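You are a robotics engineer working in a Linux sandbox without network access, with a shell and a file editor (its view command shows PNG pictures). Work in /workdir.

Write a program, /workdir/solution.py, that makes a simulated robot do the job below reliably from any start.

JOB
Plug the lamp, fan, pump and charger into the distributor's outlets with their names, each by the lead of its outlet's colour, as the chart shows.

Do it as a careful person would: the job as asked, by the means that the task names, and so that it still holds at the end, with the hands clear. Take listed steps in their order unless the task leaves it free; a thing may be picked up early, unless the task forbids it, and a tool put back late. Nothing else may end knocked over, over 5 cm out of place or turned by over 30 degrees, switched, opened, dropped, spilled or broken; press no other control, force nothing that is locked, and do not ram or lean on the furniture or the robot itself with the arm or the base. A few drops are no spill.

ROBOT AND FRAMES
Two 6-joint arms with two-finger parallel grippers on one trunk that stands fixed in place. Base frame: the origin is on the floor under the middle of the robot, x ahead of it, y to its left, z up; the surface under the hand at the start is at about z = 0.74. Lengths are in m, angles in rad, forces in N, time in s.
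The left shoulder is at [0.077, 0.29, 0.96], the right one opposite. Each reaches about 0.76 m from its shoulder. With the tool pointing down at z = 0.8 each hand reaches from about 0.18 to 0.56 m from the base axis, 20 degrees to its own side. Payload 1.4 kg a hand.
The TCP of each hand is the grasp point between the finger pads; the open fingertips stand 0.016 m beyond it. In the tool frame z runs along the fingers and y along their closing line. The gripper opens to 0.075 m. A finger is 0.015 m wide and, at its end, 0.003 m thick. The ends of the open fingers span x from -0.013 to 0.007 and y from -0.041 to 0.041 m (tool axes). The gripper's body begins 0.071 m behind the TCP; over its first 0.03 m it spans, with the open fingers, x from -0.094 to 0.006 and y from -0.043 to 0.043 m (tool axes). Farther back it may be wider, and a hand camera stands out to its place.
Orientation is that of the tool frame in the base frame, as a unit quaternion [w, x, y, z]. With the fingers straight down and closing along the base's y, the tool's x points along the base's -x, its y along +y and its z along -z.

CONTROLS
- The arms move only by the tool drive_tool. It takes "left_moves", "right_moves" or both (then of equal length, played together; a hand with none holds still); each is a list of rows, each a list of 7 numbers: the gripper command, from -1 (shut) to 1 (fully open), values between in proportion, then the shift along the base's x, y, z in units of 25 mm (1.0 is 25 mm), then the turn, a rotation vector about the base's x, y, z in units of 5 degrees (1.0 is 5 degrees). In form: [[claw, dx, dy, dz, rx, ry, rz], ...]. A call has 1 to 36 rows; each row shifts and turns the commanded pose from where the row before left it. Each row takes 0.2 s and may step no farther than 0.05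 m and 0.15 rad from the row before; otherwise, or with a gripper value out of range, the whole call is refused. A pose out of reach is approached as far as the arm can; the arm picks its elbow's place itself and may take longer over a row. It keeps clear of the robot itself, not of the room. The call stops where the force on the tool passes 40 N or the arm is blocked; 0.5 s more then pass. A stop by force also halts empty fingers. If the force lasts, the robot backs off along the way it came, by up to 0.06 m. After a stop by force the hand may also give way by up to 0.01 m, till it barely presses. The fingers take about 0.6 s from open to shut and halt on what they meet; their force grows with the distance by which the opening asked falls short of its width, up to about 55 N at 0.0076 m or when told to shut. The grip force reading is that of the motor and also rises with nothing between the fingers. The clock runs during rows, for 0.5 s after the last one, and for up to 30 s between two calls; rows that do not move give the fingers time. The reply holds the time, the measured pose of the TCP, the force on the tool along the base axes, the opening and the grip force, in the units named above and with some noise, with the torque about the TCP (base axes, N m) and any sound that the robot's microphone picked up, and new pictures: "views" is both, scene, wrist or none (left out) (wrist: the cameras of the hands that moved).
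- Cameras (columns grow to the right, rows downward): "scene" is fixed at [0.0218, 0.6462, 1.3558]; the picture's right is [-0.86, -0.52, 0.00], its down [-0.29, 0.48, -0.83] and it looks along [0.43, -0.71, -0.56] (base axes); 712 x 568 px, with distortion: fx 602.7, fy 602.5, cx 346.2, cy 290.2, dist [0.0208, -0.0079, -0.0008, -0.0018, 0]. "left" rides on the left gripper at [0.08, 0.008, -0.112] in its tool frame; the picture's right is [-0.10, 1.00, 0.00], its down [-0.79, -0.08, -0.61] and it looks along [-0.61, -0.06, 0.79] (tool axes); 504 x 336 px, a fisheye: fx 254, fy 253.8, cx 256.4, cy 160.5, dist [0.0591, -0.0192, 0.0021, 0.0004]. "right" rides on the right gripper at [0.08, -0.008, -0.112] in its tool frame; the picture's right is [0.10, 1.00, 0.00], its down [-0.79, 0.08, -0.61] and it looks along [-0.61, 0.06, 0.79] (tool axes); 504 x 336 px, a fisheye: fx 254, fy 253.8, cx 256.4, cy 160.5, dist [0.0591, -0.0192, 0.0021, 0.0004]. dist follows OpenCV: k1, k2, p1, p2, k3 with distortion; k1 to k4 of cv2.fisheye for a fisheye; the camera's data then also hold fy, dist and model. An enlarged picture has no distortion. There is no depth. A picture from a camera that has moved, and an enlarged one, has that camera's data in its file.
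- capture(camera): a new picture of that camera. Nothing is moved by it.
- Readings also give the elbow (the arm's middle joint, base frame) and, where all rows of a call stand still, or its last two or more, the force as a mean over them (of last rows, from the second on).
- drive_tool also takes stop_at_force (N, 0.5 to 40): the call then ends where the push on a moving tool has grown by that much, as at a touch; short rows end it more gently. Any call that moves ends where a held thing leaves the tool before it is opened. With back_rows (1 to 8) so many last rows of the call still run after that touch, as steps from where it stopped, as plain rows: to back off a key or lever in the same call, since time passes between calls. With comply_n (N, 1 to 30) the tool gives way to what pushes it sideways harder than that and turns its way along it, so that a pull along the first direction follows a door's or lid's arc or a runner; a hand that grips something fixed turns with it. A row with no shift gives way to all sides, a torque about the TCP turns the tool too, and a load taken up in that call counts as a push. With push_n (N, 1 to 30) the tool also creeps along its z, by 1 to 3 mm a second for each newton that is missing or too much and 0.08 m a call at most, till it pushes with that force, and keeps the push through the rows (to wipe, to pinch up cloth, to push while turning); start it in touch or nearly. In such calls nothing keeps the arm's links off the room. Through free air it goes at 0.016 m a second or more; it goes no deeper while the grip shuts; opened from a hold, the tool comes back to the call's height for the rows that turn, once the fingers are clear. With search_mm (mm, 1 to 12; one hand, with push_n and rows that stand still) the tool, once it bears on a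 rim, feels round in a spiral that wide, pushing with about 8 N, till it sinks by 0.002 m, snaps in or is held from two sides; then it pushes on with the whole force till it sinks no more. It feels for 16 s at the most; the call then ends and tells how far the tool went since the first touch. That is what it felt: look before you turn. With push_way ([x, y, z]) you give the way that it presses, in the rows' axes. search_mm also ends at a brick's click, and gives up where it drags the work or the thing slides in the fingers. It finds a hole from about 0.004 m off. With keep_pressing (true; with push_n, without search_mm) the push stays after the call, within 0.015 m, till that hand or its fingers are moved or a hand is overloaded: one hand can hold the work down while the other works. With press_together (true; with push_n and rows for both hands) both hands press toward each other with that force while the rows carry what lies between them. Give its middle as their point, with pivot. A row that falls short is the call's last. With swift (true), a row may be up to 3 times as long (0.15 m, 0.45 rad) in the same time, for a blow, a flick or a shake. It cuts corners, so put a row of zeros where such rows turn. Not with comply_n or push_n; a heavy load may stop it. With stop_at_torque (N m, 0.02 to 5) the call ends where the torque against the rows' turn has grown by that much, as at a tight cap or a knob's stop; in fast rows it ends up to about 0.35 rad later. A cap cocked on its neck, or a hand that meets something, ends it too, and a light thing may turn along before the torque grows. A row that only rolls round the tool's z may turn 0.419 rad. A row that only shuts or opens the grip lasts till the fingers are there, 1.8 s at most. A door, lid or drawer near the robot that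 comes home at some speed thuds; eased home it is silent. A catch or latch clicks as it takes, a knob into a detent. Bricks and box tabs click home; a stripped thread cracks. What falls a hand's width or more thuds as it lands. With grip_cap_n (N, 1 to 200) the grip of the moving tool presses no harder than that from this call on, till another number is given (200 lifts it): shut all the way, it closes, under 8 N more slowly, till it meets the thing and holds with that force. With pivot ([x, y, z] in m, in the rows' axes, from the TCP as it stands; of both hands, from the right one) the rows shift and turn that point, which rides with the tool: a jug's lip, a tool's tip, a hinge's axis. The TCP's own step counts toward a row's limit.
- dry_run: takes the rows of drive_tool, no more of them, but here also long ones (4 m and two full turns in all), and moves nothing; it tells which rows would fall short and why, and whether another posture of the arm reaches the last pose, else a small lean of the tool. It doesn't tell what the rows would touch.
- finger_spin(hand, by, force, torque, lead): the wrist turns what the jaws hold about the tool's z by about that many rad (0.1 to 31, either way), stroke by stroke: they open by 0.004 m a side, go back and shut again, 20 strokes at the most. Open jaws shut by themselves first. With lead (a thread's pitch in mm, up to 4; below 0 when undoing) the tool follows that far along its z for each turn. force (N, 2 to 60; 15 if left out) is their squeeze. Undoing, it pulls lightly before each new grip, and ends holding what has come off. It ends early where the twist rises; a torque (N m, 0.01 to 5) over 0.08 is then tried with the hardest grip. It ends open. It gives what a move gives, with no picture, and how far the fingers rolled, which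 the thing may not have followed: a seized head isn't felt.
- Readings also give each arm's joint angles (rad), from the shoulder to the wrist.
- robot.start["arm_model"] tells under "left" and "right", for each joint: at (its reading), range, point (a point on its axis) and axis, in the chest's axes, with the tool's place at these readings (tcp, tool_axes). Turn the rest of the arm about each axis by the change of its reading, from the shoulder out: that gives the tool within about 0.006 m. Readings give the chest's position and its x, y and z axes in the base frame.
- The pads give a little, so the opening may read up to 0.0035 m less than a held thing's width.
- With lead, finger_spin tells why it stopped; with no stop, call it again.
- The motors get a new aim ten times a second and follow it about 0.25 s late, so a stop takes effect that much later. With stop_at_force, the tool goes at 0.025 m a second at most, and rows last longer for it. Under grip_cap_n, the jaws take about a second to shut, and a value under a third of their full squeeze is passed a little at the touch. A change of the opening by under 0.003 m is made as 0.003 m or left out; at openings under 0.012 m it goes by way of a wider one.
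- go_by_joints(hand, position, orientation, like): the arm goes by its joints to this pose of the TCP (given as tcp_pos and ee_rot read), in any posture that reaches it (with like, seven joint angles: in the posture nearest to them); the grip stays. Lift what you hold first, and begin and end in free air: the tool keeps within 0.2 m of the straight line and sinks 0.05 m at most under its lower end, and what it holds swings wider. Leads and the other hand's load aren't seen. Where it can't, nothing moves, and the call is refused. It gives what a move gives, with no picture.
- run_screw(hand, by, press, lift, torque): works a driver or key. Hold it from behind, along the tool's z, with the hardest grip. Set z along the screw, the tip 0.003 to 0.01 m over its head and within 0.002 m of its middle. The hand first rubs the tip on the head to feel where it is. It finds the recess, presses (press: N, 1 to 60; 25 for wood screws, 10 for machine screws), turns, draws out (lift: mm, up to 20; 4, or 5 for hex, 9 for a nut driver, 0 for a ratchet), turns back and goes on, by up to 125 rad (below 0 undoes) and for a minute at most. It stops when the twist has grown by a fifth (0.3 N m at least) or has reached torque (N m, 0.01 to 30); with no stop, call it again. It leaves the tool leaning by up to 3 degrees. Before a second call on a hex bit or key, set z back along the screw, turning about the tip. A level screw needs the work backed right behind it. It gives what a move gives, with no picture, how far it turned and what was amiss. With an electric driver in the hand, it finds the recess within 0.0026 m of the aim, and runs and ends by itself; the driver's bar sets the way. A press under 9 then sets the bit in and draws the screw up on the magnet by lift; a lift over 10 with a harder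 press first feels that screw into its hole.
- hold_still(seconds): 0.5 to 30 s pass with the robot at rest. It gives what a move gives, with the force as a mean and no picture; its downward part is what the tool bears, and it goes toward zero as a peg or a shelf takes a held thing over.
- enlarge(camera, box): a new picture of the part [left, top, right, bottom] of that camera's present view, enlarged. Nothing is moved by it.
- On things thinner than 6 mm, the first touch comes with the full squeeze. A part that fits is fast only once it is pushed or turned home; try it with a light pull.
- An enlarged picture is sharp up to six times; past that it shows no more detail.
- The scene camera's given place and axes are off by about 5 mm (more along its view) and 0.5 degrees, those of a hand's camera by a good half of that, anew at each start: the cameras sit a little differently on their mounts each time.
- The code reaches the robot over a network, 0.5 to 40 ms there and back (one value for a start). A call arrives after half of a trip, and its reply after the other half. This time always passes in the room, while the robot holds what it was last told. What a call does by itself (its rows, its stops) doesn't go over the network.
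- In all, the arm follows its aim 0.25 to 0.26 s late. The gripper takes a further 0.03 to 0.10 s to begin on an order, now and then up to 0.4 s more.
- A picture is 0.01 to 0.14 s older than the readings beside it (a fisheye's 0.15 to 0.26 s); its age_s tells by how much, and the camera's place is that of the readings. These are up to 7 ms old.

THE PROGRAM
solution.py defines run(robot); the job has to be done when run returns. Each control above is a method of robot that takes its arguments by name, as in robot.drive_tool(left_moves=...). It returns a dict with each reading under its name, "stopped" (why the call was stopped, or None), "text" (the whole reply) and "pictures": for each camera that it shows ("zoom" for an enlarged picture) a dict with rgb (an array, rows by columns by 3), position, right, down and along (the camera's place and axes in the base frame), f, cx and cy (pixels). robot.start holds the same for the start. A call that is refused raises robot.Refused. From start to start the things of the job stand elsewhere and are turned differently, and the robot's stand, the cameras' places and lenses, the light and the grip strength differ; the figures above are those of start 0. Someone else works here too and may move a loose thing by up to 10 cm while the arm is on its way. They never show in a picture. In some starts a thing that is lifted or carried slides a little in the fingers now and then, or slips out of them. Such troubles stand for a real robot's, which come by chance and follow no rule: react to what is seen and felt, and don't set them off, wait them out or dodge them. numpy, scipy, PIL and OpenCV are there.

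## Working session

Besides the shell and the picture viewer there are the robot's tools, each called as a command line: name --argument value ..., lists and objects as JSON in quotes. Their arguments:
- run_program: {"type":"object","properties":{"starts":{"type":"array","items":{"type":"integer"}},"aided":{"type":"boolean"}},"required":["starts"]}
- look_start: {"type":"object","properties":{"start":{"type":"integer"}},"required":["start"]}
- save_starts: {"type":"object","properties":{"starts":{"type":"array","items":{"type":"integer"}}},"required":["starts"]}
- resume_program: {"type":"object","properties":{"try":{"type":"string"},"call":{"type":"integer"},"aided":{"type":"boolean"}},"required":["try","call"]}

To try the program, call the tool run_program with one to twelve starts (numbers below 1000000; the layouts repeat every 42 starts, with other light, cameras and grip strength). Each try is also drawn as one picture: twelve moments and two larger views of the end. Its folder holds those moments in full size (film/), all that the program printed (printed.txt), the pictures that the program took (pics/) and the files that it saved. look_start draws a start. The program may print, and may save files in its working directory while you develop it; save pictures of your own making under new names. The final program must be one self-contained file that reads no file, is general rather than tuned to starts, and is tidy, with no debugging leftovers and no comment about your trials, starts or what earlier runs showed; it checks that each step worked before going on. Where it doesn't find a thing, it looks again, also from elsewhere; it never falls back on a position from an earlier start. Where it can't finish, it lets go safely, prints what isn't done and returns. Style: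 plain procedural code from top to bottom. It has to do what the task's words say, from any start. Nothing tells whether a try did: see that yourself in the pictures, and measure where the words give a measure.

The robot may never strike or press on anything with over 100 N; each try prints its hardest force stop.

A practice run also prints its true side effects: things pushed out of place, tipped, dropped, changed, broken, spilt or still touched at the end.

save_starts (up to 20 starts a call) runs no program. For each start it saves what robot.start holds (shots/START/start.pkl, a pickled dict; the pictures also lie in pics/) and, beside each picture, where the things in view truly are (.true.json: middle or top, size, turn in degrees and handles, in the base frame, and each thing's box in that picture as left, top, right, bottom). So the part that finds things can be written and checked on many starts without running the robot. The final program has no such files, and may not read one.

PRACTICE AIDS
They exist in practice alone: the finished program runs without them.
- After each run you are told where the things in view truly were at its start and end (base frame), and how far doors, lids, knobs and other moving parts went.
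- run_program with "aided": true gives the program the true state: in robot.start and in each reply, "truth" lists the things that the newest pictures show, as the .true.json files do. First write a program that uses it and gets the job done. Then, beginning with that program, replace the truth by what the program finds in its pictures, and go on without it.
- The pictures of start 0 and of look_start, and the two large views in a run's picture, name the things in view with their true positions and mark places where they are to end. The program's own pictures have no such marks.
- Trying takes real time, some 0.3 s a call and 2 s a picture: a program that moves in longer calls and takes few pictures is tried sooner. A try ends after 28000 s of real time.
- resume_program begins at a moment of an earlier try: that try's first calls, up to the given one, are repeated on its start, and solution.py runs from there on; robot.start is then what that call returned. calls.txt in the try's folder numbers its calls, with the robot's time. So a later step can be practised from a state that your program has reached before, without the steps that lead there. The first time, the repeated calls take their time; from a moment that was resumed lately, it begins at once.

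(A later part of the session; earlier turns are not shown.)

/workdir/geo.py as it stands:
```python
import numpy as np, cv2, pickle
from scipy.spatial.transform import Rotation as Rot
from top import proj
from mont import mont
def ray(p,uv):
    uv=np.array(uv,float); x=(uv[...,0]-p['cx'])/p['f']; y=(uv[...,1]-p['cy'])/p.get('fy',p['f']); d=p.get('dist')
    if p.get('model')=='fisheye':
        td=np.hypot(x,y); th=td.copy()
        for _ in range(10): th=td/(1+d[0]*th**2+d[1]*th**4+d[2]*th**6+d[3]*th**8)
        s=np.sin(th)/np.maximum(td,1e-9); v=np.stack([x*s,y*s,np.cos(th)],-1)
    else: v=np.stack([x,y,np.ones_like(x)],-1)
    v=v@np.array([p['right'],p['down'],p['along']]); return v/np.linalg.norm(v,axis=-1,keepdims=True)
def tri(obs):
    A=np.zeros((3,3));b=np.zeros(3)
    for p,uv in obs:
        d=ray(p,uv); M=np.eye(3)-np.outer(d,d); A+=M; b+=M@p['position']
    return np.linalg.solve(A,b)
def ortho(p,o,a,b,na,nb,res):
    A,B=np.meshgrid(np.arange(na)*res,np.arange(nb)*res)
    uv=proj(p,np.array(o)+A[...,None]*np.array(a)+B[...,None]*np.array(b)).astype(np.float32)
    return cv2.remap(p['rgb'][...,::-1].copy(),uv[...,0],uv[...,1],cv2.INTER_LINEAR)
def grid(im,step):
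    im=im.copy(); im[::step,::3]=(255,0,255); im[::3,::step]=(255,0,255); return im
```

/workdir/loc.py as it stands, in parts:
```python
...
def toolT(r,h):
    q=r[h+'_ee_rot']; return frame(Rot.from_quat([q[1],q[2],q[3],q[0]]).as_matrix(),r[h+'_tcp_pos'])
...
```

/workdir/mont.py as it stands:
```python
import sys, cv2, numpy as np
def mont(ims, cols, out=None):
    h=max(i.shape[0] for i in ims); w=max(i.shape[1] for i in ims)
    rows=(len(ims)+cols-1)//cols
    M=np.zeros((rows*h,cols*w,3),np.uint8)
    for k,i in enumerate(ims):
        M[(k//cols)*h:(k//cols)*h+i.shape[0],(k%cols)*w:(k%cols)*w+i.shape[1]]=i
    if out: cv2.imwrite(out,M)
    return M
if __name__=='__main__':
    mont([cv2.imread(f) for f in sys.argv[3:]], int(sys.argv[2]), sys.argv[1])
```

```bash
cd /workdir; mkdir -p src; cat > src/core.py <<'E'
import cv2
import numpy as np
from scipy.spatial.transform import Rotation

HANDS = ("left", "right")
COLOURS = ("yellow", "blue", "red", "green")
WHITE, METAL = 4, 5
TABLE_Z = 0.74
SOCKET_Z, TOP_Z = 0.036, 0.0522
JOINTS = [0, 1, 3, 4, 5, 6]


# ---------------------------------------------------------------- poses and cameras

def frame(rot, pos):
    pose = np.eye(4)
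    pose[:3, :3], pose[:3, 3] = rot, pos
    return pose


def inverse(pose):
    return frame(pose[:3, :3].T, -pose[:3, :3].T @ pose[:3, 3])


def apply(pose, points):
    return np.asarray(points) @ pose[:3, :3].T + pose[:3, 3]


def turn(vector):
    return cv2.Rodrigues(np.asarray(vector, float))[0]


def turn_vector(rot):
    return Rotation.from_matrix(rot).as_rotvec()


def nudged(pose, change, about=None):
    """The pose turned by change[:3] about a point (its own origin if none) and shifted by change[3:]."""
    about = pose[:3, 3] if about is None else about
    rot = turn(change[:3])
    return frame(rot, about - rot @ about + change[3:]) @ pose


def difference(goal, pose):
    return np.r_[turn_vector(goal[:3, :3] @ pose[:3, :3].T), goal[:3, 3] - pose[:3, 3]]


def tool_pose(pos, heading, lean):
    """Fingers down and leaning ahead by lean; the side away from the camera faces heading."""
    return frame(turn([0, 0, heading]) @ turn([0, np.pi - lean, 0]), pos)


def camera_pose(pic):
    axes = np.array([pic["right"], pic["down"], pic["along"]]).T
    return frame(Rotation.from_matrix(axes).as_matrix(), pic["position"])


def pixels(pic, points):
    """Where points given in the camera's own axes lie in its picture."""
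    dist = pic.get("dist")
    if pic.get("model") == "fisheye":
        radius = np.hypot(points[..., 0], points[..., 1]) + 1e-9
        angle = np.arctan2(radius, points[..., 2])
        scale = angle * np.polyval(np.r_[dist[::-1], 1], angle ** 2) / radius
        x, y = points[..., 0] * scale, points[..., 1] * scale
    else:
        depth = np.maximum(points[..., 2], 1e-4)
        x, y = points[..., 0] / depth, points[..., 1] / depth
        if dist is not None:
            r2 = np.minimum(x * x + y * y, 1.5)
            scale = 1 + dist[0] * r2 + dist[1] * r2 ** 2 + dist[4] * r2 ** 3
            x, y = (x * scale + 2 * dist[2] * x * y + dist[3] * (r2 + 2 * x * x),
                    y * scale + dist[2] * (r2 + 2 * y * y) + 2 * dist[3] * x * y)
    return np.stack([pic["f"] * x + pic["cx"], pic.get("fy", pic["f"]) * y + pic["cy"]], -1)


def project(pic, camera, points):
    return pixels(pic, apply(inverse(camera), points))


def sample(image, uv):
    uv = np.clip(uv, -1e4, 1e4).astype(np.float32)
    return cv2.remap(image, uv[..., 0], uv[..., 1], cv2.INTER_LINEAR)


def ramp(value, zero, one):
    return np.clip((value - zero) / (one - zero), 0, 1)


def colour_maps(rgb):
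    """How much each pixel looks yellow, blue, red, green and white, from 0 to 1."""
    image = cv2.GaussianBlur(rgb.astype(np.float32), (0, 0), 0.7) + 8
    r, b = np.log(image[..., 0] / image[..., 1]), np.log(image[..., 2] / image[..., 1])
    return np.stack([
        ramp(b, -0.5, -0.9) * ramp(r, -0.3, -0.1) * ramp(r, 0.4, 0.3),
        ramp(b, 0.38, 0.55) * ramp(r, -0.5, -0.9) * ramp(image[..., 2], 50, 80),
        ramp(r, 0.35, 0.7) * ramp(b, -0.55, -0.35),
        ramp(b, -0.1, -0.4) * ramp(r, -0.4, -0.9),
        ramp(image.min(2), 50, 110) * ramp(np.hypot(r, b), 0.3, 0.18)], -1)


# ---------------------------------------------------------------- the arms

def forward(arm, joints):
    """The tool's pose in the base frame and its Jacobian (turn, then shift)."""
    pose, axes, points = np.eye(4), [], []
    for axis, point, angle in zip(arm["axes"], arm["points"], joints - arm["at"]):
        axes.append(pose[:3, :3] @ axis)
        points.append(apply(pose, point))
        rot = turn(axis * angle)
        pose = pose @ frame(rot, point - rot @ point)
    pose = pose @ arm["tool"]
    axes = np.array(axes)
    return pose, np.r_[axes.T, np.cross(axes, pose[:3, 3] - np.array(points)).T]


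def arm_from_start(start, hand):
    model = start["arm_model"][hand]
    chest = frame(np.array(start["chest axes"]).T, start["chest position"])
    axes = np.array(model["axis"])[JOINTS] @ chest[:3, :3].T
    tool = frame(Rotation.from_matrix(np.array(model["tool_axes"]).T).as_matrix(), model["tcp"])
    return {"axes": axes / np.linalg.norm(axes, axis=1, keepdims=True),
            "points": apply(chest, np.array(model["point"])[JOINTS]),
            "at": np.array(model["at"])[JOINTS], "range": np.array(model["range"])[JOINTS],
            "tool": chest @ tool, "sightings": [], "grip": 1.0}


def solve_joints(arm, goal, joints):
    for _ in range(25):
        pose, jacobian = forward(arm, joints)
        miss = difference(goal, pose)
        if np.abs(miss).max() < 3e-4:
            return joints
        step = np.linalg.solve(jacobian.T @ jacobian + 1e-5 * np.eye(6), jacobian.T @ miss)
        joints = joints + step * min(1, 0.6 / np.abs(step).max())
    return None


def read_pose(job, hand):
    w, x, y, z = job["reply"][hand + "_ee_rot"]
    return frame(Rotation.from_quat([x, y, z, w]).as_matrix(), job["reply"][hand + "_tcp_pos"])


def read_joints(job, hand):
    return np.array(job["reply"][hand + "_joint angles"])[JOINTS]


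def error_basis(job, hand, joints):
    """How errors of the joints, of the tool's seat and of the arm's foot move the tool (bench axes)."""
    pose, jacobian = forward(job[hand], joints)
    both = np.kron(np.eye(2), job["bench"][:3, :3])
    return np.c_[both @ jacobian * [0.012, 0.012, 0.012, 0.035, 0.035, 0.035],
                 both @ np.kron(np.diag([0.008, 0.003]), pose[:3, :3]),
                 np.diag([0.004, 0.004, 0.012, 0.01, 0.01, 0.006])]


def error_covariance(a, b):
    apart = ((a["joints"][:, None] - b["joints"][None]) ** 2).sum(2)
    wide = np.kron(np.exp(-apart / 0.8), np.diag([0.008] * 3 + [0.0015] * 3) ** 2)
    near = np.kron(np.exp(-apart / 0.01), np.diag([0.004] * 3 + [0.0007] * 3) ** 2)
    return a["basis"] @ b["basis"].T + wide + near


def expected_error(job, hand, joints):
    """The tool's true pose less its reading at this posture, with its covariance, from the sightings."""
    here = {"joints": joints[None], "basis": error_basis(job, hand, joints)}
    play = np.diag([0.003] * 3 + [0.0005] * 3) ** 2
    prior = error_covariance(here, here) + play
    seen = job[hand]["sightings"]
    if not seen:
        return np.zeros(6), prior
    past = {"joints": np.array([s["joints"] for s in seen]), "basis": np.concatenate([s["basis"] for s in seen])}
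    among = error_covariance(past, past)
    for i, s in enumerate(seen):
        among[6 * i:6 * i + 6, 6 * i:6 * i + 6] += s["cov"] + play
    across = error_covariance(past, here)
    gain = np.linalg.solve(among, across).T
    return gain @ np.concatenate([s["error"] for s in seen]), prior - gain @ across


def true_pose(job, hand):
    return nudged(job["bench"] @ read_pose(job, hand), expected_error(job, hand, read_joints(job, hand))[0])


def reading_for(job, hand, goal, joints):
    """The reading, and the joint angles, at which the tool truly has this pose on the bench."""
    reading = inverse(job["bench"]) @ nudged(goal, -expected_error(job, hand, joints)[0])
    solved = solve_joints(job[hand], reading, joints)
    if solved is None:
        return reading, None
    reading = inverse(job["bench"]) @ nudged(goal, -expected_error(job, hand, solved)[0])
    return reading, solve_joints(job[hand], reading, solved)


def drive(job, hand, steps, **options):
    grip = job[hand]["grip"]
    rows = [[grip, *(np.asarray(s[3:]) / 0.025), *(np.degrees(s[:3]) / 5)] for s in steps]
    job["reply"] = job["robot"].drive_tool(**{hand + "_moves": [[float(v) for v in r] for r in rows]}, **options)
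    return job["reply"]


def straight_steps(change, pace):
    count = int(max(np.linalg.norm(change[3:]) / pace, np.linalg.norm(change[:3]) / 0.12)) + 1
    return [change / count] * count


def set_opening(job, hand, width):
    job[hand]["grip"] = float(np.clip(width / 0.0375 - 1, -1, 1))


# ---------------------------------------------------------------- locating a hand's camera on the bench

def bench_edges(outlets, devices):
    """Points on the outlines of labels and rings: place, way inward, way along and kind."""
    rows = []

    def label(middle, width, depth, kind):
        for side in (-1, 1):
            for t in np.linspace(-0.4, 0.4, 7):
                rows.append([*(middle + [side * depth / 2, t * width, 0]), -side, 0, 0, 0, 1, 0, kind])
            for t in (-0.25, 0, 0.25):
                rows.append([*(middle + [t * depth, side * width / 2, 0]), 0, -side, 0, 1, 0, 0, kind])

    def ring(y, radius, kind, count):
        for angle in np.arange(count) * 2 * np.pi / count:
            c, s = np.cos(angle), np.sin(angle)
            rows.append([0, y + radius * c, SOCKET_Z + radius * s, 0, -c, -s, 0, -s, c, kind])

    for kind, y in outlets.items():
        label(np.array([0.0142, y, TOP_Z]), 0.0372, 0.0143, kind)
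        ring(y, 0.0111, kind, 20)
        ring(y, 0.00355, METAL, 12)
    for y in devices:
        label(np.array([0.0184, y, TOP_Z]), 0.0503, 0.0187, WHITE)
        ring(y, 0.00355, METAL, 16)
    rows = np.array(rows)
    return {"at": rows[:, :3], "inward": rows[:, 3:6], "along": rows[:, 6:9], "kind": rows[:, 9].astype(int)}


def peak_offsets(strength, offsets, reach):
    """For each row the best peak near the middle: its sub-pixel offset, its index and whether it is a true peak."""
    index = np.argmax((strength * np.exp(-0.5 * (offsets / reach) ** 2))[:, 1:-1], 1) + 1
    rows = np.arange(len(index))
    a, b, c = strength[rows, index - 1], strength[rows, index], strength[rows, index + 1]
    fine = np.clip(0.5 * (a - c) / np.minimum(a - 2 * b + c, -1e-6), -1, 1)
    return offsets[index] + fine * (offsets[1] - offsets[0]), index, (b >= a) & (b >= c)


def find_edges(pic, camera, edges, reach):
    """Looks across each model edge for the true one; gives points, normals and which were found."""
    channels = np.array([[.5, .5, 0], [0, 0, 1], [1, 0, 0], [0, 1, 0], [.33, .34, .33], [.33, .34, .33]])
    kind = edges["kind"]
    uv = project(pic, camera, edges["at"])
    along = project(pic, camera, edges["at"] + 1e-3 * edges["along"]) - uv
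    along /= np.linalg.norm(along, axis=1, keepdims=True) + 1e-12
    normal = np.stack([along[:, 1], -along[:, 0]], 1)
    per_mm = (normal * (project(pic, camera, edges["at"] + 1e-3 * edges["inward"]) - uv)).sum(1)
    normal *= np.sign(per_mm)[:, None]
    offsets = np.arange(-reach - 2, reach + 2.01, 0.5)
    across = uv[:, None] + offsets[None, :, None] * normal[:, None]
    image = pic["rgb"].astype(np.float32)
    value = sum((sample(image, across + k * along[:, None]) * channels[kind][:, None]).sum(2) for k in (-1, 0, 1)) / 3
    step = value[:, 6:-2] - value[:, 2:-6]
    ridge = value[:, 4:-4] - np.maximum(value[:, 8:], value[:, :-8])
    strength = np.where((kind == METAL)[:, None], ridge, step)
    offset, index, found = peak_offsets(strength, offsets[4:-4], reach)
    rows = np.arange(len(kind))
    point = uv + offset[:, None] * normal
    hue = sample(pic["maps"][..., :4], (point + 1.5 * normal)[:, None])[:, 0]
    inside = sample(image, (point + 1.5 * normal)[:, None])[:, 0]
    fits = np.where(kind < WHITE, hue[rows, np.minimum(kind, 3)] > 0.2, inside.min(1) > 0.75 * inside.max(1))
    fits &= (strength[rows, index] > 18) & (value[rows, index] < 0.62 * value[rows, index + 8]) & (abs(per_mm) > 0.25)
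    found &= np.where(kind == METAL, (strength[rows, index] > 6) & (abs(per_mm) > 1.3), fits)
    found &= ((uv > 4) & (uv < np.array(image.shape[1::-1]) - 5)).all(1)
    return point, normal, found


def robust_fit(misses, guess, mean, cov, scale):
    """Gauss-Newton with outliers played down; gives the fit, the data's information and the misses."""
    prior = np.linalg.inv(cov)
    for _ in range(4):
        miss = misses(guess)
        jacobian = np.stack([(misses(guess + 1e-5 * e) - miss) / 1e-5 for e in np.eye(len(guess))], 1)
        weight = 1 / (1 + (miss / scale) ** 2) ** 2
        information = jacobian.T @ (jacobian * weight[:, None])
        guess = guess - np.linalg.solve(information + prior, jacobian.T @ (weight * miss) + prior @ (guess - mean))
    return guess, information, miss


def rough_error(pic, camera, about, edges, mean, cov):
    """A random search for the pose error that lays the model's colours on the picture's."""
    used = (edges["kind"] < METAL) & (np.arange(len(edges["kind"])) % 3 == 0)
    kind, at, inward = edges["kind"][used], edges["at"][used], edges["inward"][used]
    spread, random = np.linalg.cholesky(cov), np.random.default_rng(0)
    trials = random.normal(size=(12000, 6))
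    for round_, blur in enumerate((2, 1.5, 1, 1, 0.7, 0.5)):
        maps = cv2.GaussianBlur(pic["maps"], (0, 0), blur)
        maps[[0, -1]], maps[:, [0, -1]] = 0, 0
        errors = mean + trials @ spread.T
        rots = Rotation.from_rotvec(errors[:, :3]).as_matrix()
        contrast = 0
        for points, sign in ((at + 0.002 * inward, 1), (at - 0.005 * inward, -1)):
            moved = (points[None] - about - errors[:, None, 3:]) @ rots + about
            uv = np.clip(np.rint(project(pic, camera, moved)), 0, np.array(maps.shape[1::-1]) - 1).astype(int)
            contrast = contrast + sign * maps[uv[..., 1], uv[..., 0], kind[None]]
        score = np.maximum(contrast, 0).sum(1) - 0.5 * (trials ** 2).sum(1)
        best = trials[np.argsort(-score)[:30]]
        trials = np.r_[best, best[random.integers(30, size=2500)] + random.normal(size=(2500, 6)) * 0.25 * 0.7 ** round_]
    return mean + spread @ best[0]


def locate(job, hand, pics):
    """Fixes the hand's true pose from pictures taken at its present posture, and learns from it.

    Each picture gets its colour maps and its camera's pose on the bench. Gives the tool's pose.
    """
    joints, reading = read_joints(job, hand), job["bench"] @ read_pose(job, hand)
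    about, edges = reading[:3, 3], job["edges"]
    mean, cov = expected_error(job, hand, joints)
    cameras = [job["bench"] @ camera_pose(pic) for pic in pics]
    for pic in pics:
        if "maps" not in pic:
            pic["maps"] = colour_maps(pic["rgb"])
    error = mean
    if np.trace(cov[:3, :3]) > 0.025 ** 2:
        error = rough_error(pics[0], cameras[0], about, edges, mean, cov)
    for reach in (5, 3, 2):
        found = [find_edges(pic, nudged(camera, error, about), edges, reach * np.sqrt(pic["f"] / 254))
                 for pic, camera in zip(pics, cameras)]

        def misses(change):
            return np.concatenate([
                ((project(pic, nudged(camera, change, about), edges["at"][ok]) - point[ok]) * normal[ok]).sum(1)
                for pic, camera, (point, normal, ok) in zip(pics, cameras, found)])

        error, information, miss = robust_fit(misses, error, mean, cov, max(0.7, reach / 3))
    matched = int((abs(miss) < 1).sum())
    if matched >= 20:
        loose = information + np.linalg.inv(25 * cov)
        alone = mean + np.linalg.solve(loose, (information + np.linalg.inv(cov)) @ (error - mean))
        job[hand]["sightings"].append({"joints": joints, "basis": error_basis(job, hand, joints),
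                                       "error": alone, "cov": np.linalg.inv(loose)})
    else:
        error = mean
    for pic, camera in zip(pics, cameras):
        pic["camera"] = nudged(camera, error, about)
    log(f"   locate {hand} n={matched} err={np.round(np.degrees(error[:3]), 1)} {np.round(error[3:] * 1e3, 1)} "
        f"new={np.round(np.degrees((error - mean)[:3]), 1)} {np.round((error - mean)[3:] * 1e3, 1)}")
    return nudged(reading, error)


def enlarge(job, hand, pic, points, margin):
    """An enlarged picture round these bench points, as the located picture shows them."""
    uv = project(pic, pic["camera"], points)
    middle, half = (uv.min(0) + uv.max(0)) / 2, np.ptp(uv, axis=0).max() / 2 + margin
    size = np.array(pic["rgb"].shape[1::-1])
    half = min(half, size[1] / 2 - 1)
    middle = np.clip(middle, half, size - 1 - half)
    box = [int(round(v)) for v in (*(middle - half), *(middle + half))]
    zoom = job["robot"].enlarge(camera=hand, box=box)["pictures"]["zoom"]
    zoom["maps"] = colour_maps(zoom["rgb"])
    zoom["camera"] = pic["camera"] @ inverse(camera_pose(pic)) @ camera_pose(zoom)
    return zoom
E
cat > src/exp1.py <<'E'

import pickle
def log(s): print(s)
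STILL=np.zeros(6)
def go(job,hand,goal,pace=0.04,views='none',still=2,**o):
    reading,j=reading_for(job,hand,goal,read_joints(job,hand))
    r=drive(job,hand,straight_steps(difference(reading,read_pose(job,hand)),pace)+[STILL]*still,views=views,**o)
    d=difference(read_pose(job,hand),reading)
    log(f"{r['time']} go {hand} {np.round(goal[:3,3],3)} miss {np.round(np.degrees(d[:3]),1)} {np.round(d[3:]*1e3,1)} F {r[hand+'_force']} w {r[hand+'_grip_width']} {r['stopped']}")
    return r
def run(robot):
    job={'robot':robot,'reply':robot.start,'bench':inverse(frame(np.eye(3),[0.481,0.015,0.74]))}
    for h in HANDS: job[h]=arm_from_start(robot.start,h)
    job['edges']=bench_edges({0:.06,1:.02,2:-.02,3:-.06},[.29,.17,-.17,-.29])
    D=[]
    def look(h,goal,pts=None,margin=20,views='wrist',**o):
        r=go(job,h,goal,views=views,**o); p=r['pictures'][h]; T=locate(job,h,[p]); pics=[p]
        if pts is not None: pics.append(enlarge(job,h,p,pts,margin)); T=locate(job,h,pics)
        D.append(dict(T=T,pics=[{k:v for k,v in q.items() if k!='maps'} for q in pics],truth=r.get('truth'),w=r[h+'_grip_width'],scene=r['pictures'].get('scene'))); return T
    h='left'; lean=np.radians(20); set_opening(job,h,0.03)
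    look(h,tool_pose([-0.1,0.2,0.18],0,0.1))
    look(h,tool_pose([-0.08,0.25,0.10],0,lean))
    t=[t for t in robot.start['truth'] if t['name']=='green plug'][0]; c=apply(job['bench'],t['centre']); a=np.radians(t['yaw']+90); d=np.array([np.cos(a),np.sin(a),0]); print(t)
    tip=np.array([-0.002,0,0.016])
    G=tool_pose([0,0,0],a,lean); G[:3,3]=c-0.004*d+[0,0,-0.004]-G[:3,:3]@tip
    up=lambda T,z:nudged(T,np.array([0,0,0,0,0,z]))
    look(h,up(G,0.06),[c],50)
    look(h,up(G,0.02),[c],50)
    look(h,G,[c],50,pace=0.01)
    set_opening(job,h,0); drive(job,h,[STILL]*4)
    T=look(h,G,[c],50)
    pin=inverse(T)@frame(turn([0,0,a]),c+0.026*d); print('pin in tool',pin.round(4))
    look(h,up(G,0.06),[c+[0,0,0.06]],50,views='both')
    S=lambda x:frame(np.eye(3),[x,0.17,SOCKET_Z])@inverse(pin)
    look(h,up(S(-0.05),0.04),views='both')
    look(h,S(-0.02),[[-0.02,0.17,SOCKET_Z]],50,views='both')
    look(h,S(-0.006),[[-0.02,0.17,SOCKET_Z]],50,pace=0.005)
    look(h,S(-0.006),[[-0.02,0.17,SOCKET_Z]],50,pace=0.005)
    look(h,S(-0.006),[[-0.02,0.17,SOCKET_Z]],50,pace=0.005)
    pickle.dump(D,open('log.pkl','wb'))
E
cat src/core.py src/exp1.py > solution.py
```

```text
(no output)
```

run_program --starts '[0]' --aided true

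```text
start 0: the program ran to its end; ended at 24 s after 22 calls; force stops 0; side effects: fan lead green a is still touched; picture: runs/006_start0/film.png
truly, at the start (base frame, m): yellow lead middle [0.409, -0.166, 0.743]; yellow plug middle [0.395, -0.298, 0.747], turned -176.0 degrees; yellow plug middle [0.439, -0.295, 0.747], turned -176.0 degrees; green lead middle [0.422, 0.208, 0.743]; green plug middle [0.39, 0.337, 0.747], turned 4.0 degrees; green plug middle [0.435, 0.34, 0.747], turned 4.0 degrees; blue lead middle [0.379, 0.08, 0.743]; blue plug middle [0.298, 0.185, 0.747], turned 28.0 degrees; blue plug middle [0.337, 0.206, 0.747], turned 28.0 degrees; red lead middle [0.301, -0.037, 0.743]; red plug middle [0.29, -0.17, 0.747], turned -175.0 degrees; red plug middle [0.335, -0.166, 0.747], turned -175.0 degrees; walnut wedge middle [0.457, 0.455, 0.751], turned 0.0 degrees
truly, at the end (base frame, m): yellow lead middle [0.409, -0.166, 0.743]; yellow plug middle [0.395, -0.298, 0.747], turned -176.0 degrees; yellow plug middle [0.439, -0.295, 0.747], turned -176.0 degrees; green lead middle [0.409, 0.173, 0.75]; green plug middle [0.459, 0.18, 0.777], turned -90.0 degrees; green plug middle [0.434, 0.337, 0.747], turned -3.0 degrees; blue lead middle [0.379, 0.08, 0.743]; blue plug middle [0.298, 0.185, 0.747], turned 28.0 degrees; blue plug middle [0.338, 0.206, 0.747], turned 28.0 degrees; red lead middle [0.301, -0.037, 0.743]; red plug middle [0.29, -0.17, 0.747], turned -175.0 degrees; red plug middle [0.335, -0.166, 0.747], turned -175.0 degrees; walnut wedge middle [0.457, 0.455, 0.751], turned 0.0 degrees; walnut wedge middle [0.547, 0.455, 0.751], turned 0.0 degrees; white shelf strip middle [0.5, 0.53, 0.776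], turned 0.0 degrees; wiring chart middle [0.799, 0.084, 0.887], turned -82.0 degrees
3  5.9] new=[ 0. -0.  0.] [ 0.   0.  -0.1]
10.6 go left [-0.09   0.311  0.017] miss [ 0.1 -0.1 -0.1] [0.3 0.  3.1] F [-0.3, 0.1, 3.8] w 0.0302 None
   locate left n=30 err=[ 3.3 -0.8 -3.5] [-5.9  0.2  5.8] new=[ 0. -0. -0.] [ 0.3 -0.1 -0.1]
   locate left n=30 err=[ 3.3 -0.8 -3.5] [-5.9  0.3  5.7] new=[ 0. -0. -0.] [ 0.1  0.  -0.1]
13.4 go left [-0.09   0.311  0.017] miss [0.  0.2 0. ] [-0.1  0.2  2.6] F [-1.8, -1.1, 4.1] w 0.0129 None
   locate left n=29 err=[ 3.2 -0.9 -3.5] [-5.8  0.6  5.8] new=[-0. -0.  0.] [0.1 0.2 0.1]
   locate left n=29 err=[ 3.3 -0.9 -3.5] [-5.8  0.6  5.8] new=[-0. -0.  0.] [0.1 0.2 0.1]
pin in tool [[-9.396e-01  7.000e-04 -3.422e-01 -3.010e-02]
 [-1.000e-04  1.000e+00  2.400e-03  0.000e+00]
 [ 3.422e-01  2.300e-03 -9.396e-01  2.490e-02]
 [ 0.000e+00  0.000e+00  0.000e+00  1.000e+00]]
14.8 go left [-0.09   0.311  0.077] miss [0.1 0.  0.2] [-0.6  0.2 -8.1] F [0.2, 0.0, -0.5] w 0.0129 None
   locate left n=24 err=[ 3.2 -1.  -3.5] [-6.2  0.7  5.8] new=[-0.  -0.1  0. ] [0.1 0.3 0. ]
   locate left n=25 err=[ 3.2 -1.  -3.5] [-6.2  0.8  5.7] new=[-0. -0.  0.] [ 0.1  0.2 -0. ]
18.7 go left [-0.087  0.17   0.089] miss [ 0.1 -0.   0.4] [0.5 1.1 2.5] F [0.2, 1.3, 0.2] w 0.0129 None
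   locate left n=131 err=[ 3.5 -2.6 -2.2] [-5.6  4.7  6.2] new=[0.2 0.1 0.2] [-0.7  1.4  0.1]
20.0 go left [-0.057  0.17   0.049] miss [-0.2  0.4 -0.4] [-1.1 -0.4  0.2] F [-0.6, 0.1, 0.3] w 0.0129 None
   locate left n=120 err=[ 3.5 -2.6 -2.4] [-6.7  3.5  5.7] new=[ 0.1 -0.  -0.1] [-1.4 -0.6 -0.6]
   locate left n=135 err=[ 3.5 -2.8 -2.2] [-7.1  3.   5.2] new=[-0.  -0.2  0.1] [-0.5 -0.6 -0.7]
21.9 go left [-0.043  0.17   0.049] miss [-0.1 -0.3 -0.1] [ 0.5 -1.2 -0.3] F [-0.4, 0.3, -0.6] w 0.0129 None
   locate left n=121 err=[ 3.5 -2.8 -2.4] [-7.3  2.8  5.4] new=[-0.   0.  -0.1] [-0.5 -0.3 -0.1]
   locate left n=127 err=[ 3.5 -2.8 -2.3] [-7.3  2.7  5.4] new=[ 0. -0. -0.] [-0.2 -0.2 -0.1]
23.1 go left [-0.043  0.17   0.049] miss [-0.  -0.2  0.1] [ 0.4 -0.2 -0.4] F [-0.1, -0.6, -0.6] w 0.0129 None
   locate left n=116 err=[ 3.5 -2.7 -2.3] [-7.4  2.6  5.5] new=[-0.  0. -0.] [-0.1 -0.3  0.1]
   locate left n=131 err=[ 3.6 -2.8 -2.3] [-7.5  2.4  5.4] new=[ 0. -0.  0.] [-0.2 -0.3 -0. ]
24.3 go left [-0.043  0.17   0.049] miss [0.2 0.2 0. ] [0.2 0.3 0.6] F [-0.6, 0.6, 0.3] w 0.0129 None
   locate left n=129 err=[ 3.5 -2.7 -2.4] [-7.5  2.7  5.4] new=[-0.  0. -0.] [-0.2 -0.  -0.1]
   locate left n=129 err=[ 3.5 -2.7 -2.3] [-7.6  2.6  5.2] new=[-0. -0.  0.] [-0.2 -0.1 -0.2]
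```

```bash
cd /workdir; rm -f v/*.png; grep go runs/006_start0/printed.txt | head -6; cat > show.py <<'E'
import sys,pickle,numpy as np,cv2
sys.path.insert(0,'src')
from core import *
from mont import mont
def up(p): return p['rgb'][::-1,::-1,::-1].copy()
E
python3 -c "
from show import *
D=pickle.load(open('runs/006_start0/log.pkl','rb'))
for d in D:
    for t in d['truth']:
        if t['name']=='green plug' and abs(t['centre'][0]-0.435)>0.003: print(inverse(d['T'])[:3]@np.r_[np.array(t['centre'])-[0.481,0.015,0.74],1],t['centre'],t['yaw'],t['tilt'])
mont([up(D[i]['pics'][1]) for i in (2,4,5,6,8,11)]+[up(D[i]['pics'][0]) for i in (5,7,11)],3,'v/a.png')
"
```

```text
1.8 go left [-0.1   0.2   0.18] miss [-0.2 -0.2  0.1] [ 1.2 -0.2  2.5] F [0.5, 0.5, 0.1] w 0.0302 None
3.8 go left [-0.08  0.25  0.1 ] miss [ 0.6 -0.1  0.2] [ 0.2 -0.3 -0.4] F [0.5, -0.9, 0.6] w 0.0302 None
7.6 go left [-0.09   0.311  0.077] miss [-0.3 -0.7 -0.2] [-1.2  0.2 -1.3] F [-0.8, 0.1, 0.3] w 0.0302 None
9.2 go left [-0.09   0.311  0.037] miss [-0.   0.1 -0.2] [ 0.6 -0.6 -0.2] F [-1.3, 0.6, -0.2] w 0.0302 None
10.6 go left [-0.09   0.311  0.017] miss [ 0.1 -0.1 -0.1] [0.3 0.  3.1] F [-0.3, 0.1, 3.8] w 0.0302 None
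13.4 go left [-0.09   0.311  0.017] miss [0.  0.2 0. ] [-0.1  0.2  2.6] F [-1.8, -1.1, 4.1] w 0.0129 None
[0.02092096 0.10872191 0.18668919] [0.39, 0.337, 0.747] 4.0 90
[0.0396463  0.07053216 0.08527837] [0.39, 0.337, 0.747] 4.0 90
[0.00999597 0.0003713  0.06995133] [0.39, 0.337, 0.747] 4.0 90
[-0.0009291   0.00088587  0.03182533] [0.39, 0.337, 0.747] 4.0 90
[-0.00611983  0.00073259  0.01644903] [0.39, 0.337, 0.747] 4.0 90
[-0.00540954 -0.00395313  0.01588466] [0.394, 0.337, 0.747] 3.0 90
[-0.00588561 -0.00439618  0.0172162 ] [0.394, 0.338, 0.795] 4.0 90
[-0.01311    -0.00478401  0.01913562] [0.413, 0.183, 0.818] -90.0 91
[-0.01410603 -0.00535909  0.01896951] [0.441, 0.178, 0.775] -91.0 90
[-0.0151806  -0.00518939  0.0190395 ] [0.459, 0.178, 0.776] -90.0 91
[-0.01500225 -0.00538562  0.01910398] [0.459, 0.179, 0.776] -90.0 90
[-0.01537636 -0.00525693  0.01872573] [0.459, 0.18, 0.777] -90.0 90
```

View /workdir/v/a.png

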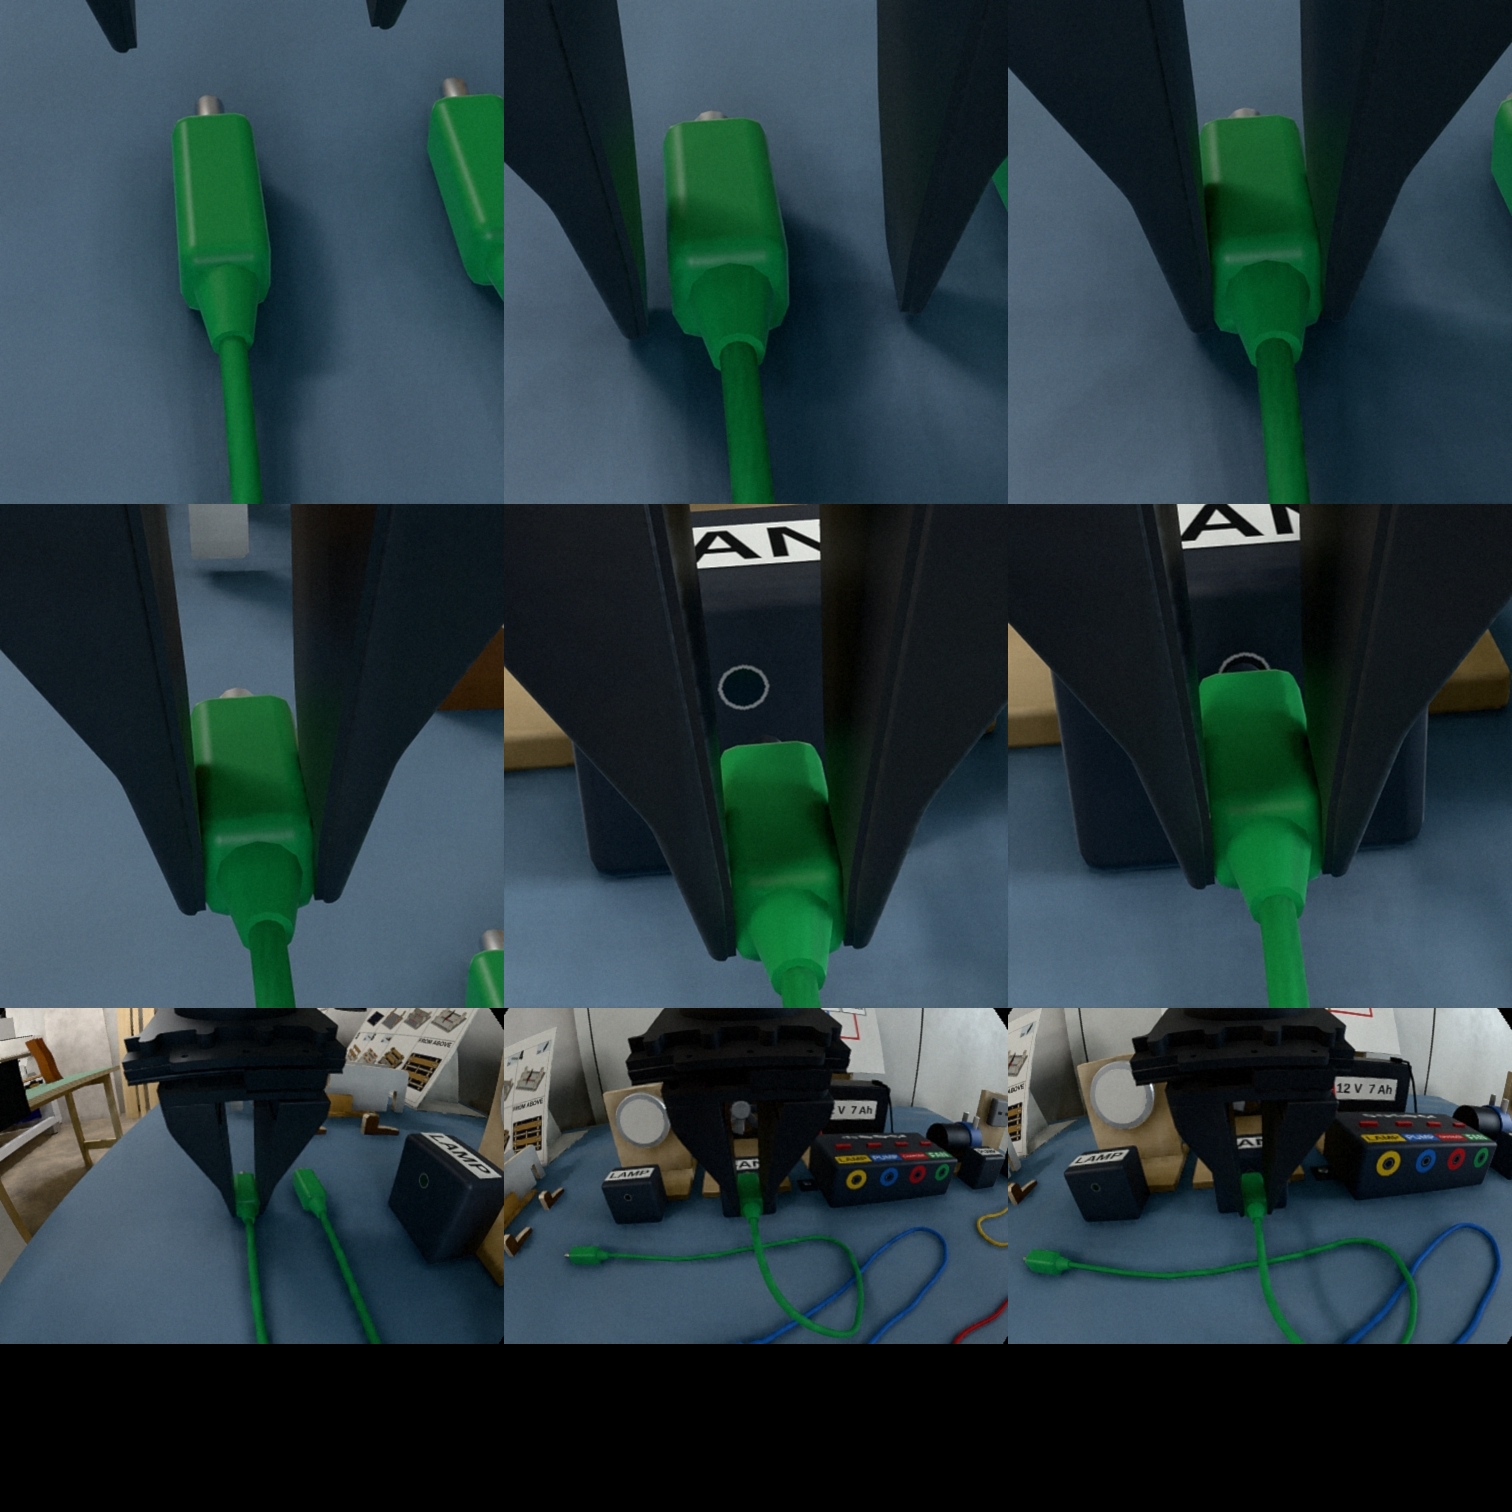

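```bash
cd /workdir; rm -f v/*.png; python3 -c "
from show import *
from geo import grid
from loc import toolT
ims=[]
for s,i,h in ((13,28,'right'),(13,32,'right'),(0,28,'right'),(9,12,'left')):
    L=pickle.load(open(f'runs/005_start{s}/log.pkl','rb'))
    p=L[i+1]['pictures']['zoom']; C=inverse(toolT(L[i],h))@camera_pose(p)
    X,Z=np.meshgrid(np.arange(-0.06,0.02,0.0002),np.arange(-0.06,0.03,0.0002))
    y=0.0375 if h=='right' else -0.0375
    im=sample(p['rgb'][...,::-1].copy(),project(p,C,np.stack([X,0*X+y,Z],-1)))
    ims.append(grid((255*(im/255.)**0.5).astype(np.uint8),50))
mont(ims,4,'v/a.png')
"; cat >> src/exp1.py <<'E'
E
python3 - <<'E'
s=open('/workdir/src/exp1.py').read()
s=s.replace("[0.481,0.015,0.74]","[0.485,0.010,0.74]")
i=s.index("    look(h,up(G,0.06),[c],50)")
s=s[:i]+'''    look(h,up(G,0.05),[c],50)
    look(h,G,[c],50,pace=0.01)
    set_opening(job,h,0); drive(job,h,[STILL]*4)
    T=look(h,G,[c],30)
    pin=inverse(T)@frame(turn([0,0,a]),c+0.026*d); print('pin in tool',pin.round(4))
    look(h,up(G,0.06),[c+[0,0,0.06]],30)
    S=lambda x:frame(np.eye(3),[x,0.17,SOCKET_Z])@inverse(pin)
    def tr():
        for t in job['reply']['truth']:
            if t['name']=='green plug' and t['centre'][2]>0.76: print('      TRUE',t['centre'],t['yaw'],t['tilt'])
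    go(job,h,up(S(-0.05),0.04))
    look(h,S(-0.015),[[-0.02,0.17,SOCKET_Z]],40); tr()
    look(h,S(-0.004),[[-0.02,0.17,SOCKET_Z]],40,pace=0.005); tr()
    look(h,S(-0.004),[[-0.02,0.17,SOCKET_Z]],40,pace=0.005); tr()
    for k in range(14):
        r=drive(job,h,[np.array([0,0,0,0.003,0,0])]+[STILL]*2,views='wrist')
        print(k,r[h+'_tcp_pos'],r[h+'_mean force'],r['stopped'],[l for l in r['text'].split('\\n') if 'sound' in l or 'click' in l],[k for k in r if 'sound' in k]); tr()
        if r[h+'_mean force'][0]<-28: break
    print(r['text'])
    p=r['pictures'][h]; T=locate(job,h,[p]); z=enlarge(job,h,p,[[-0.02,0.17,SOCKET_Z]],40)
    pickle.dump(D,open('log.pkl','wb'))
'''
open('/workdir/src/exp1.py','w').write(s)
E
cat src/core.py src/exp1.py > solution.py
```

```text
(no output)
```

View /workdir/v/a.png

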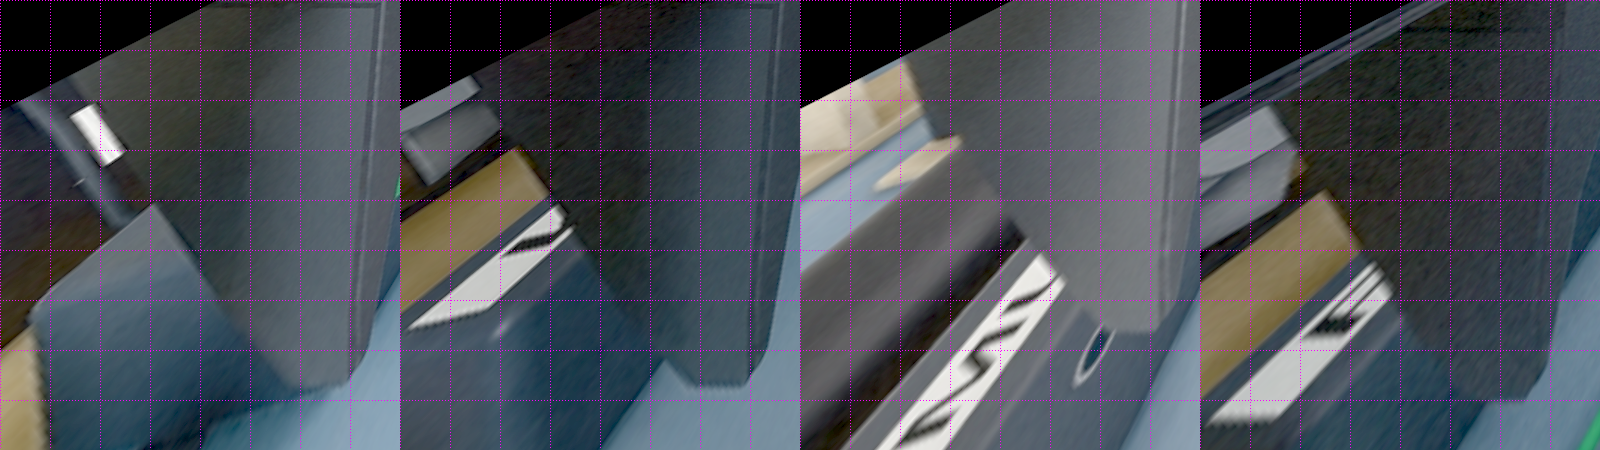

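run_program --starts '[0]' --aided true

```text
start 0: the program ran to its end; ended at 38 s after 33 calls; force stops 0; side effects: fan lead green a is still touched; picture: runs/007_start0/film.png
truly, at the start (base frame, m): yellow lead middle [0.409, -0.166, 0.743]; yellow plug middle [0.395, -0.298, 0.747], turned -176.0 degrees; yellow plug middle [0.439, -0.295, 0.747], turned -176.0 degrees; green lead middle [0.422, 0.208, 0.743]; green plug middle [0.39, 0.337, 0.747], turned 4.0 degrees; green plug middle [0.435, 0.34, 0.747], turned 4.0 degrees; blue lead middle [0.379, 0.08, 0.743]; blue plug middle [0.298, 0.185, 0.747], turned 28.0 degrees; blue plug middle [0.337, 0.206, 0.747], turned 28.0 degrees; red lead middle [0.301, -0.037, 0.743]; red plug middle [0.29, -0.17, 0.747], turned -175.0 degrees; red plug middle [0.335, -0.166, 0.747], turned -175.0 degrees; walnut wedge middle [0.457, 0.455, 0.751], turned 0.0 degrees
truly, at the end (base frame, m): yellow lead middle [0.409, -0.166, 0.743]; yellow plug middle [0.395, -0.298, 0.747], turned -176.0 degrees; yellow plug middle [0.439, -0.295, 0.747], turned -176.0 degrees; green lead middle [0.41, 0.172, 0.753]; green plug middle [0.46, 0.18, 0.779], turned -91.0 degrees; green plug middle [0.434, 0.337, 0.747], turned -4.0 degrees; blue lead middle [0.379, 0.08, 0.743]; blue plug middle [0.298, 0.185, 0.747], turned 28.0 degrees; blue plug middle [0.338, 0.206, 0.747], turned 28.0 degrees; red lead middle [0.301, -0.037, 0.743]; red plug middle [0.29, -0.17, 0.747], turned -175.0 degrees; red plug middle [0.335, -0.166, 0.747], turned -175.0 degrees; walnut wedge middle [0.457, 0.455, 0.751], turned 0.0 degrees; walnut wedge middle [0.547, 0.455, 0.751], turned 0.0 degrees; white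 shelf strip middle [0.5, 0.53, 0.776], turned 0.0 degrees; wiring chart middle [0.799, 0.084, 0.887], turned -82.0 degrees
.1 0.1 0.2]
   locate left n=137 err=[ 3.6 -3.  -2.2] [-3.6 -2.7  5.2] new=[-0.  -0.1  0.1] [-0.3 -0.2 -0.1]
      TRUE [0.456, 0.179, 0.777] -90.0 90
0 [0.4506, 0.1811, 0.785] [-1.32, 0.24, 0.15] None [] []
      TRUE [0.459, 0.179, 0.777] -90.0 90
1 [0.4478, 0.1846, 0.7804] [-1.07, 0.46, -0.07] None [] []
      TRUE [0.456, 0.183, 0.772] -90.0 89
2 [0.4516, 0.1823, 0.7842] [-1.56, 0.21, 0.8] None [] []
      TRUE [0.459, 0.18, 0.776] -90.0 89
3 [0.4519, 0.1823, 0.7845] [-2.43, 0.38, 1.09] None [] []
      TRUE [0.46, 0.18, 0.777] -90.0 89
4 [0.4522, 0.1828, 0.7849] [-3.33, 0.61, 2.19] None [] []
      TRUE [0.46, 0.18, 0.777] -90.0 88
5 [0.4525, 0.1828, 0.7854] [-4.12, 0.6, 3.06] None [] []
      TRUE [0.46, 0.18, 0.777] -91.0 87
6 [0.4529, 0.1828, 0.7859] [-3.97, 0.25, 2.95] None [] []
      TRUE [0.46, 0.18, 0.777] -91.0 87
7 [0.4532, 0.1829, 0.7863] [-5.05, 0.22, 4.17] None [] []
      TRUE [0.46, 0.18, 0.777] -91.0 86
8 [0.4532, 0.183, 0.7866] [-5.36, 0.31, 3.71] None [] []
      TRUE [0.46, 0.18, 0.778] -91.0 86
9 [0.4534, 0.1829, 0.7869] [-5.62, 0.26, 4.39] None [] []
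      TRUE [0.46, 0.18, 0.778] -91.0 85
10 [0.454, 0.183, 0.7875] [-6.72, 0.32, 5.32] None [] []
      TRUE [0.46, 0.18, 0.778] -91.0 84
11 [0.4542, 0.1831, 0.7878] [-6.49, 0.34, 5.38] None [] []
      TRUE [0.46, 0.18, 0.778] -91.0 84
12 [0.4544, 0.1829, 0.7882] [-7.69, 0.72, 6.11] None [] []
      TRUE [0.46, 0.18, 0.779] -91.0 83
13 [0.4546, 0.1829, 0.7884] [-7.69, 0.84, 6.33] None [] []
      TRUE [0.46, 0.18, 0.779] -91.0 83
time: 38.1
left_tcp_pos: [0.4546, 0.1829, 0.7884]
left_ee_rot: [0.083, -0.016, 0.996, -0.021]
left_force: [-8.0, 0.3, 7.2]
left_mean force: [-7.69, 0.84, 6.33]
left_wrist_torque: [0.03, -0.11, 0.03]
left_grip_width: 0.0129
left_gripper_force: 54.4
left_joint angles: [0.26, 0.717, 0.0, 1.616, 0.635, 1.576, 0.291]
left_elbow: [0.247, 0.2499, 1.1591]
right_tcp_pos: [0.2981, -0.1506, 1.0063]
right_ee_rot: [0.001, -0.001, 1.0, -0.001]
right_force: [-0.5, -0.1, -0.3]
right_mean force: [-0.23, -0.01, 0.17]
right_wrist_torque: [0.01, -0.01, 0.0]
right_grip_width: 0.075
right_gripper_force: 0.1
right_joint angles: [0.489, 0.185, 0.0, 1.517, 1.438, 1.573, 0.487]
right_elbow: [0.12, -0.2678, 1.2199]
left joints allow a turn about the tool's z of: [2.443, -1.745]
chest position: [-0.0002, -0.0001, 0.9601]
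chest axes: [[1.0, 0.0, 0.0003], [0.0, 1.0, 0.0], [-0.0003, 0.0, 1.0]]
   locate left n=136 err=[ 3.5 -2.9 -3. ] [-4.1 -2.6  4.1] new=[ 0.1  0.1 -0.2] [-1.3 -0.  -0.4]
```

```bash
cd /workdir; cat runs/007_start0/calls.txt | tr '\n' ';'; cat > solution.py <<'E'
import numpy as np
def run(robot):
    print([k for k in robot.start])
    def show(r):
        print(r['time'],r['left_tcp_pos'],r['left_ee_rot'],r['left_force'],r['stopped'],[l for l in r['text'].split('\n') if not l.startswith(('left','right','chest','time'))])
        for t in r.get('truth',[]):
            if t['name']=='green plug' and t['centre'][2]>0.76: print('      TRUE',t['centre'],t['yaw'],t['tilt'])
    Z=[-1,0,0,0,0,0,0]
    show(robot.drive_tool(left_moves=[Z]*3,push_n=20,push_way=[1,0,0],search_mm=3,views='wrist'))
    show(robot.drive_tool(left_moves=[Z]*10,push_n=20,push_way=[1,0,0],views='wrist'))
    robot.enlarge(camera='left',box=[200,100,320,220])
    show(robot.drive_tool(left_moves=[Z]*10,push_n=30,push_way=[1,0,0],views='wrist'))
    robot.enlarge(camera='left',box=[200,100,320,220])
E
```

```text
1 1.8 s drive_tool;2 3.7 s drive_tool;3 7.6 s drive_tool;4 8.0 s enlarge;5 10.0 s drive_tool;6 10.1 s enlarge;7 11.6 s drive_tool;8 12.8 s drive_tool;9 12.8 s enlarge;10 14.2 s drive_tool;11 14.2 s enlarge;12 18.0 s drive_tool;13 19.3 s drive_tool;14 19.4 s enlarge;15 21.0 s drive_tool;16 21.1 s enlarge;17 22.2 s drive_tool;18 22.3 s enlarge;19 23.5 s drive_tool;20 24.6 s drive_tool;21 25.7 s drive_tool;22 26.8 s drive_tool;23 28.0 s drive_tool;24 29.1 s drive_tool;25 30.2 s drive_tool;26 31.4 s drive_tool;27 32.5 s drive_tool;28 33.6 s drive_tool;29 34.7 s drive_tool;30 35.9 s drive_tool;31 37.0 s drive_tool;32 38.1 s drive_tool;33 38.1 s enlarge;
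```

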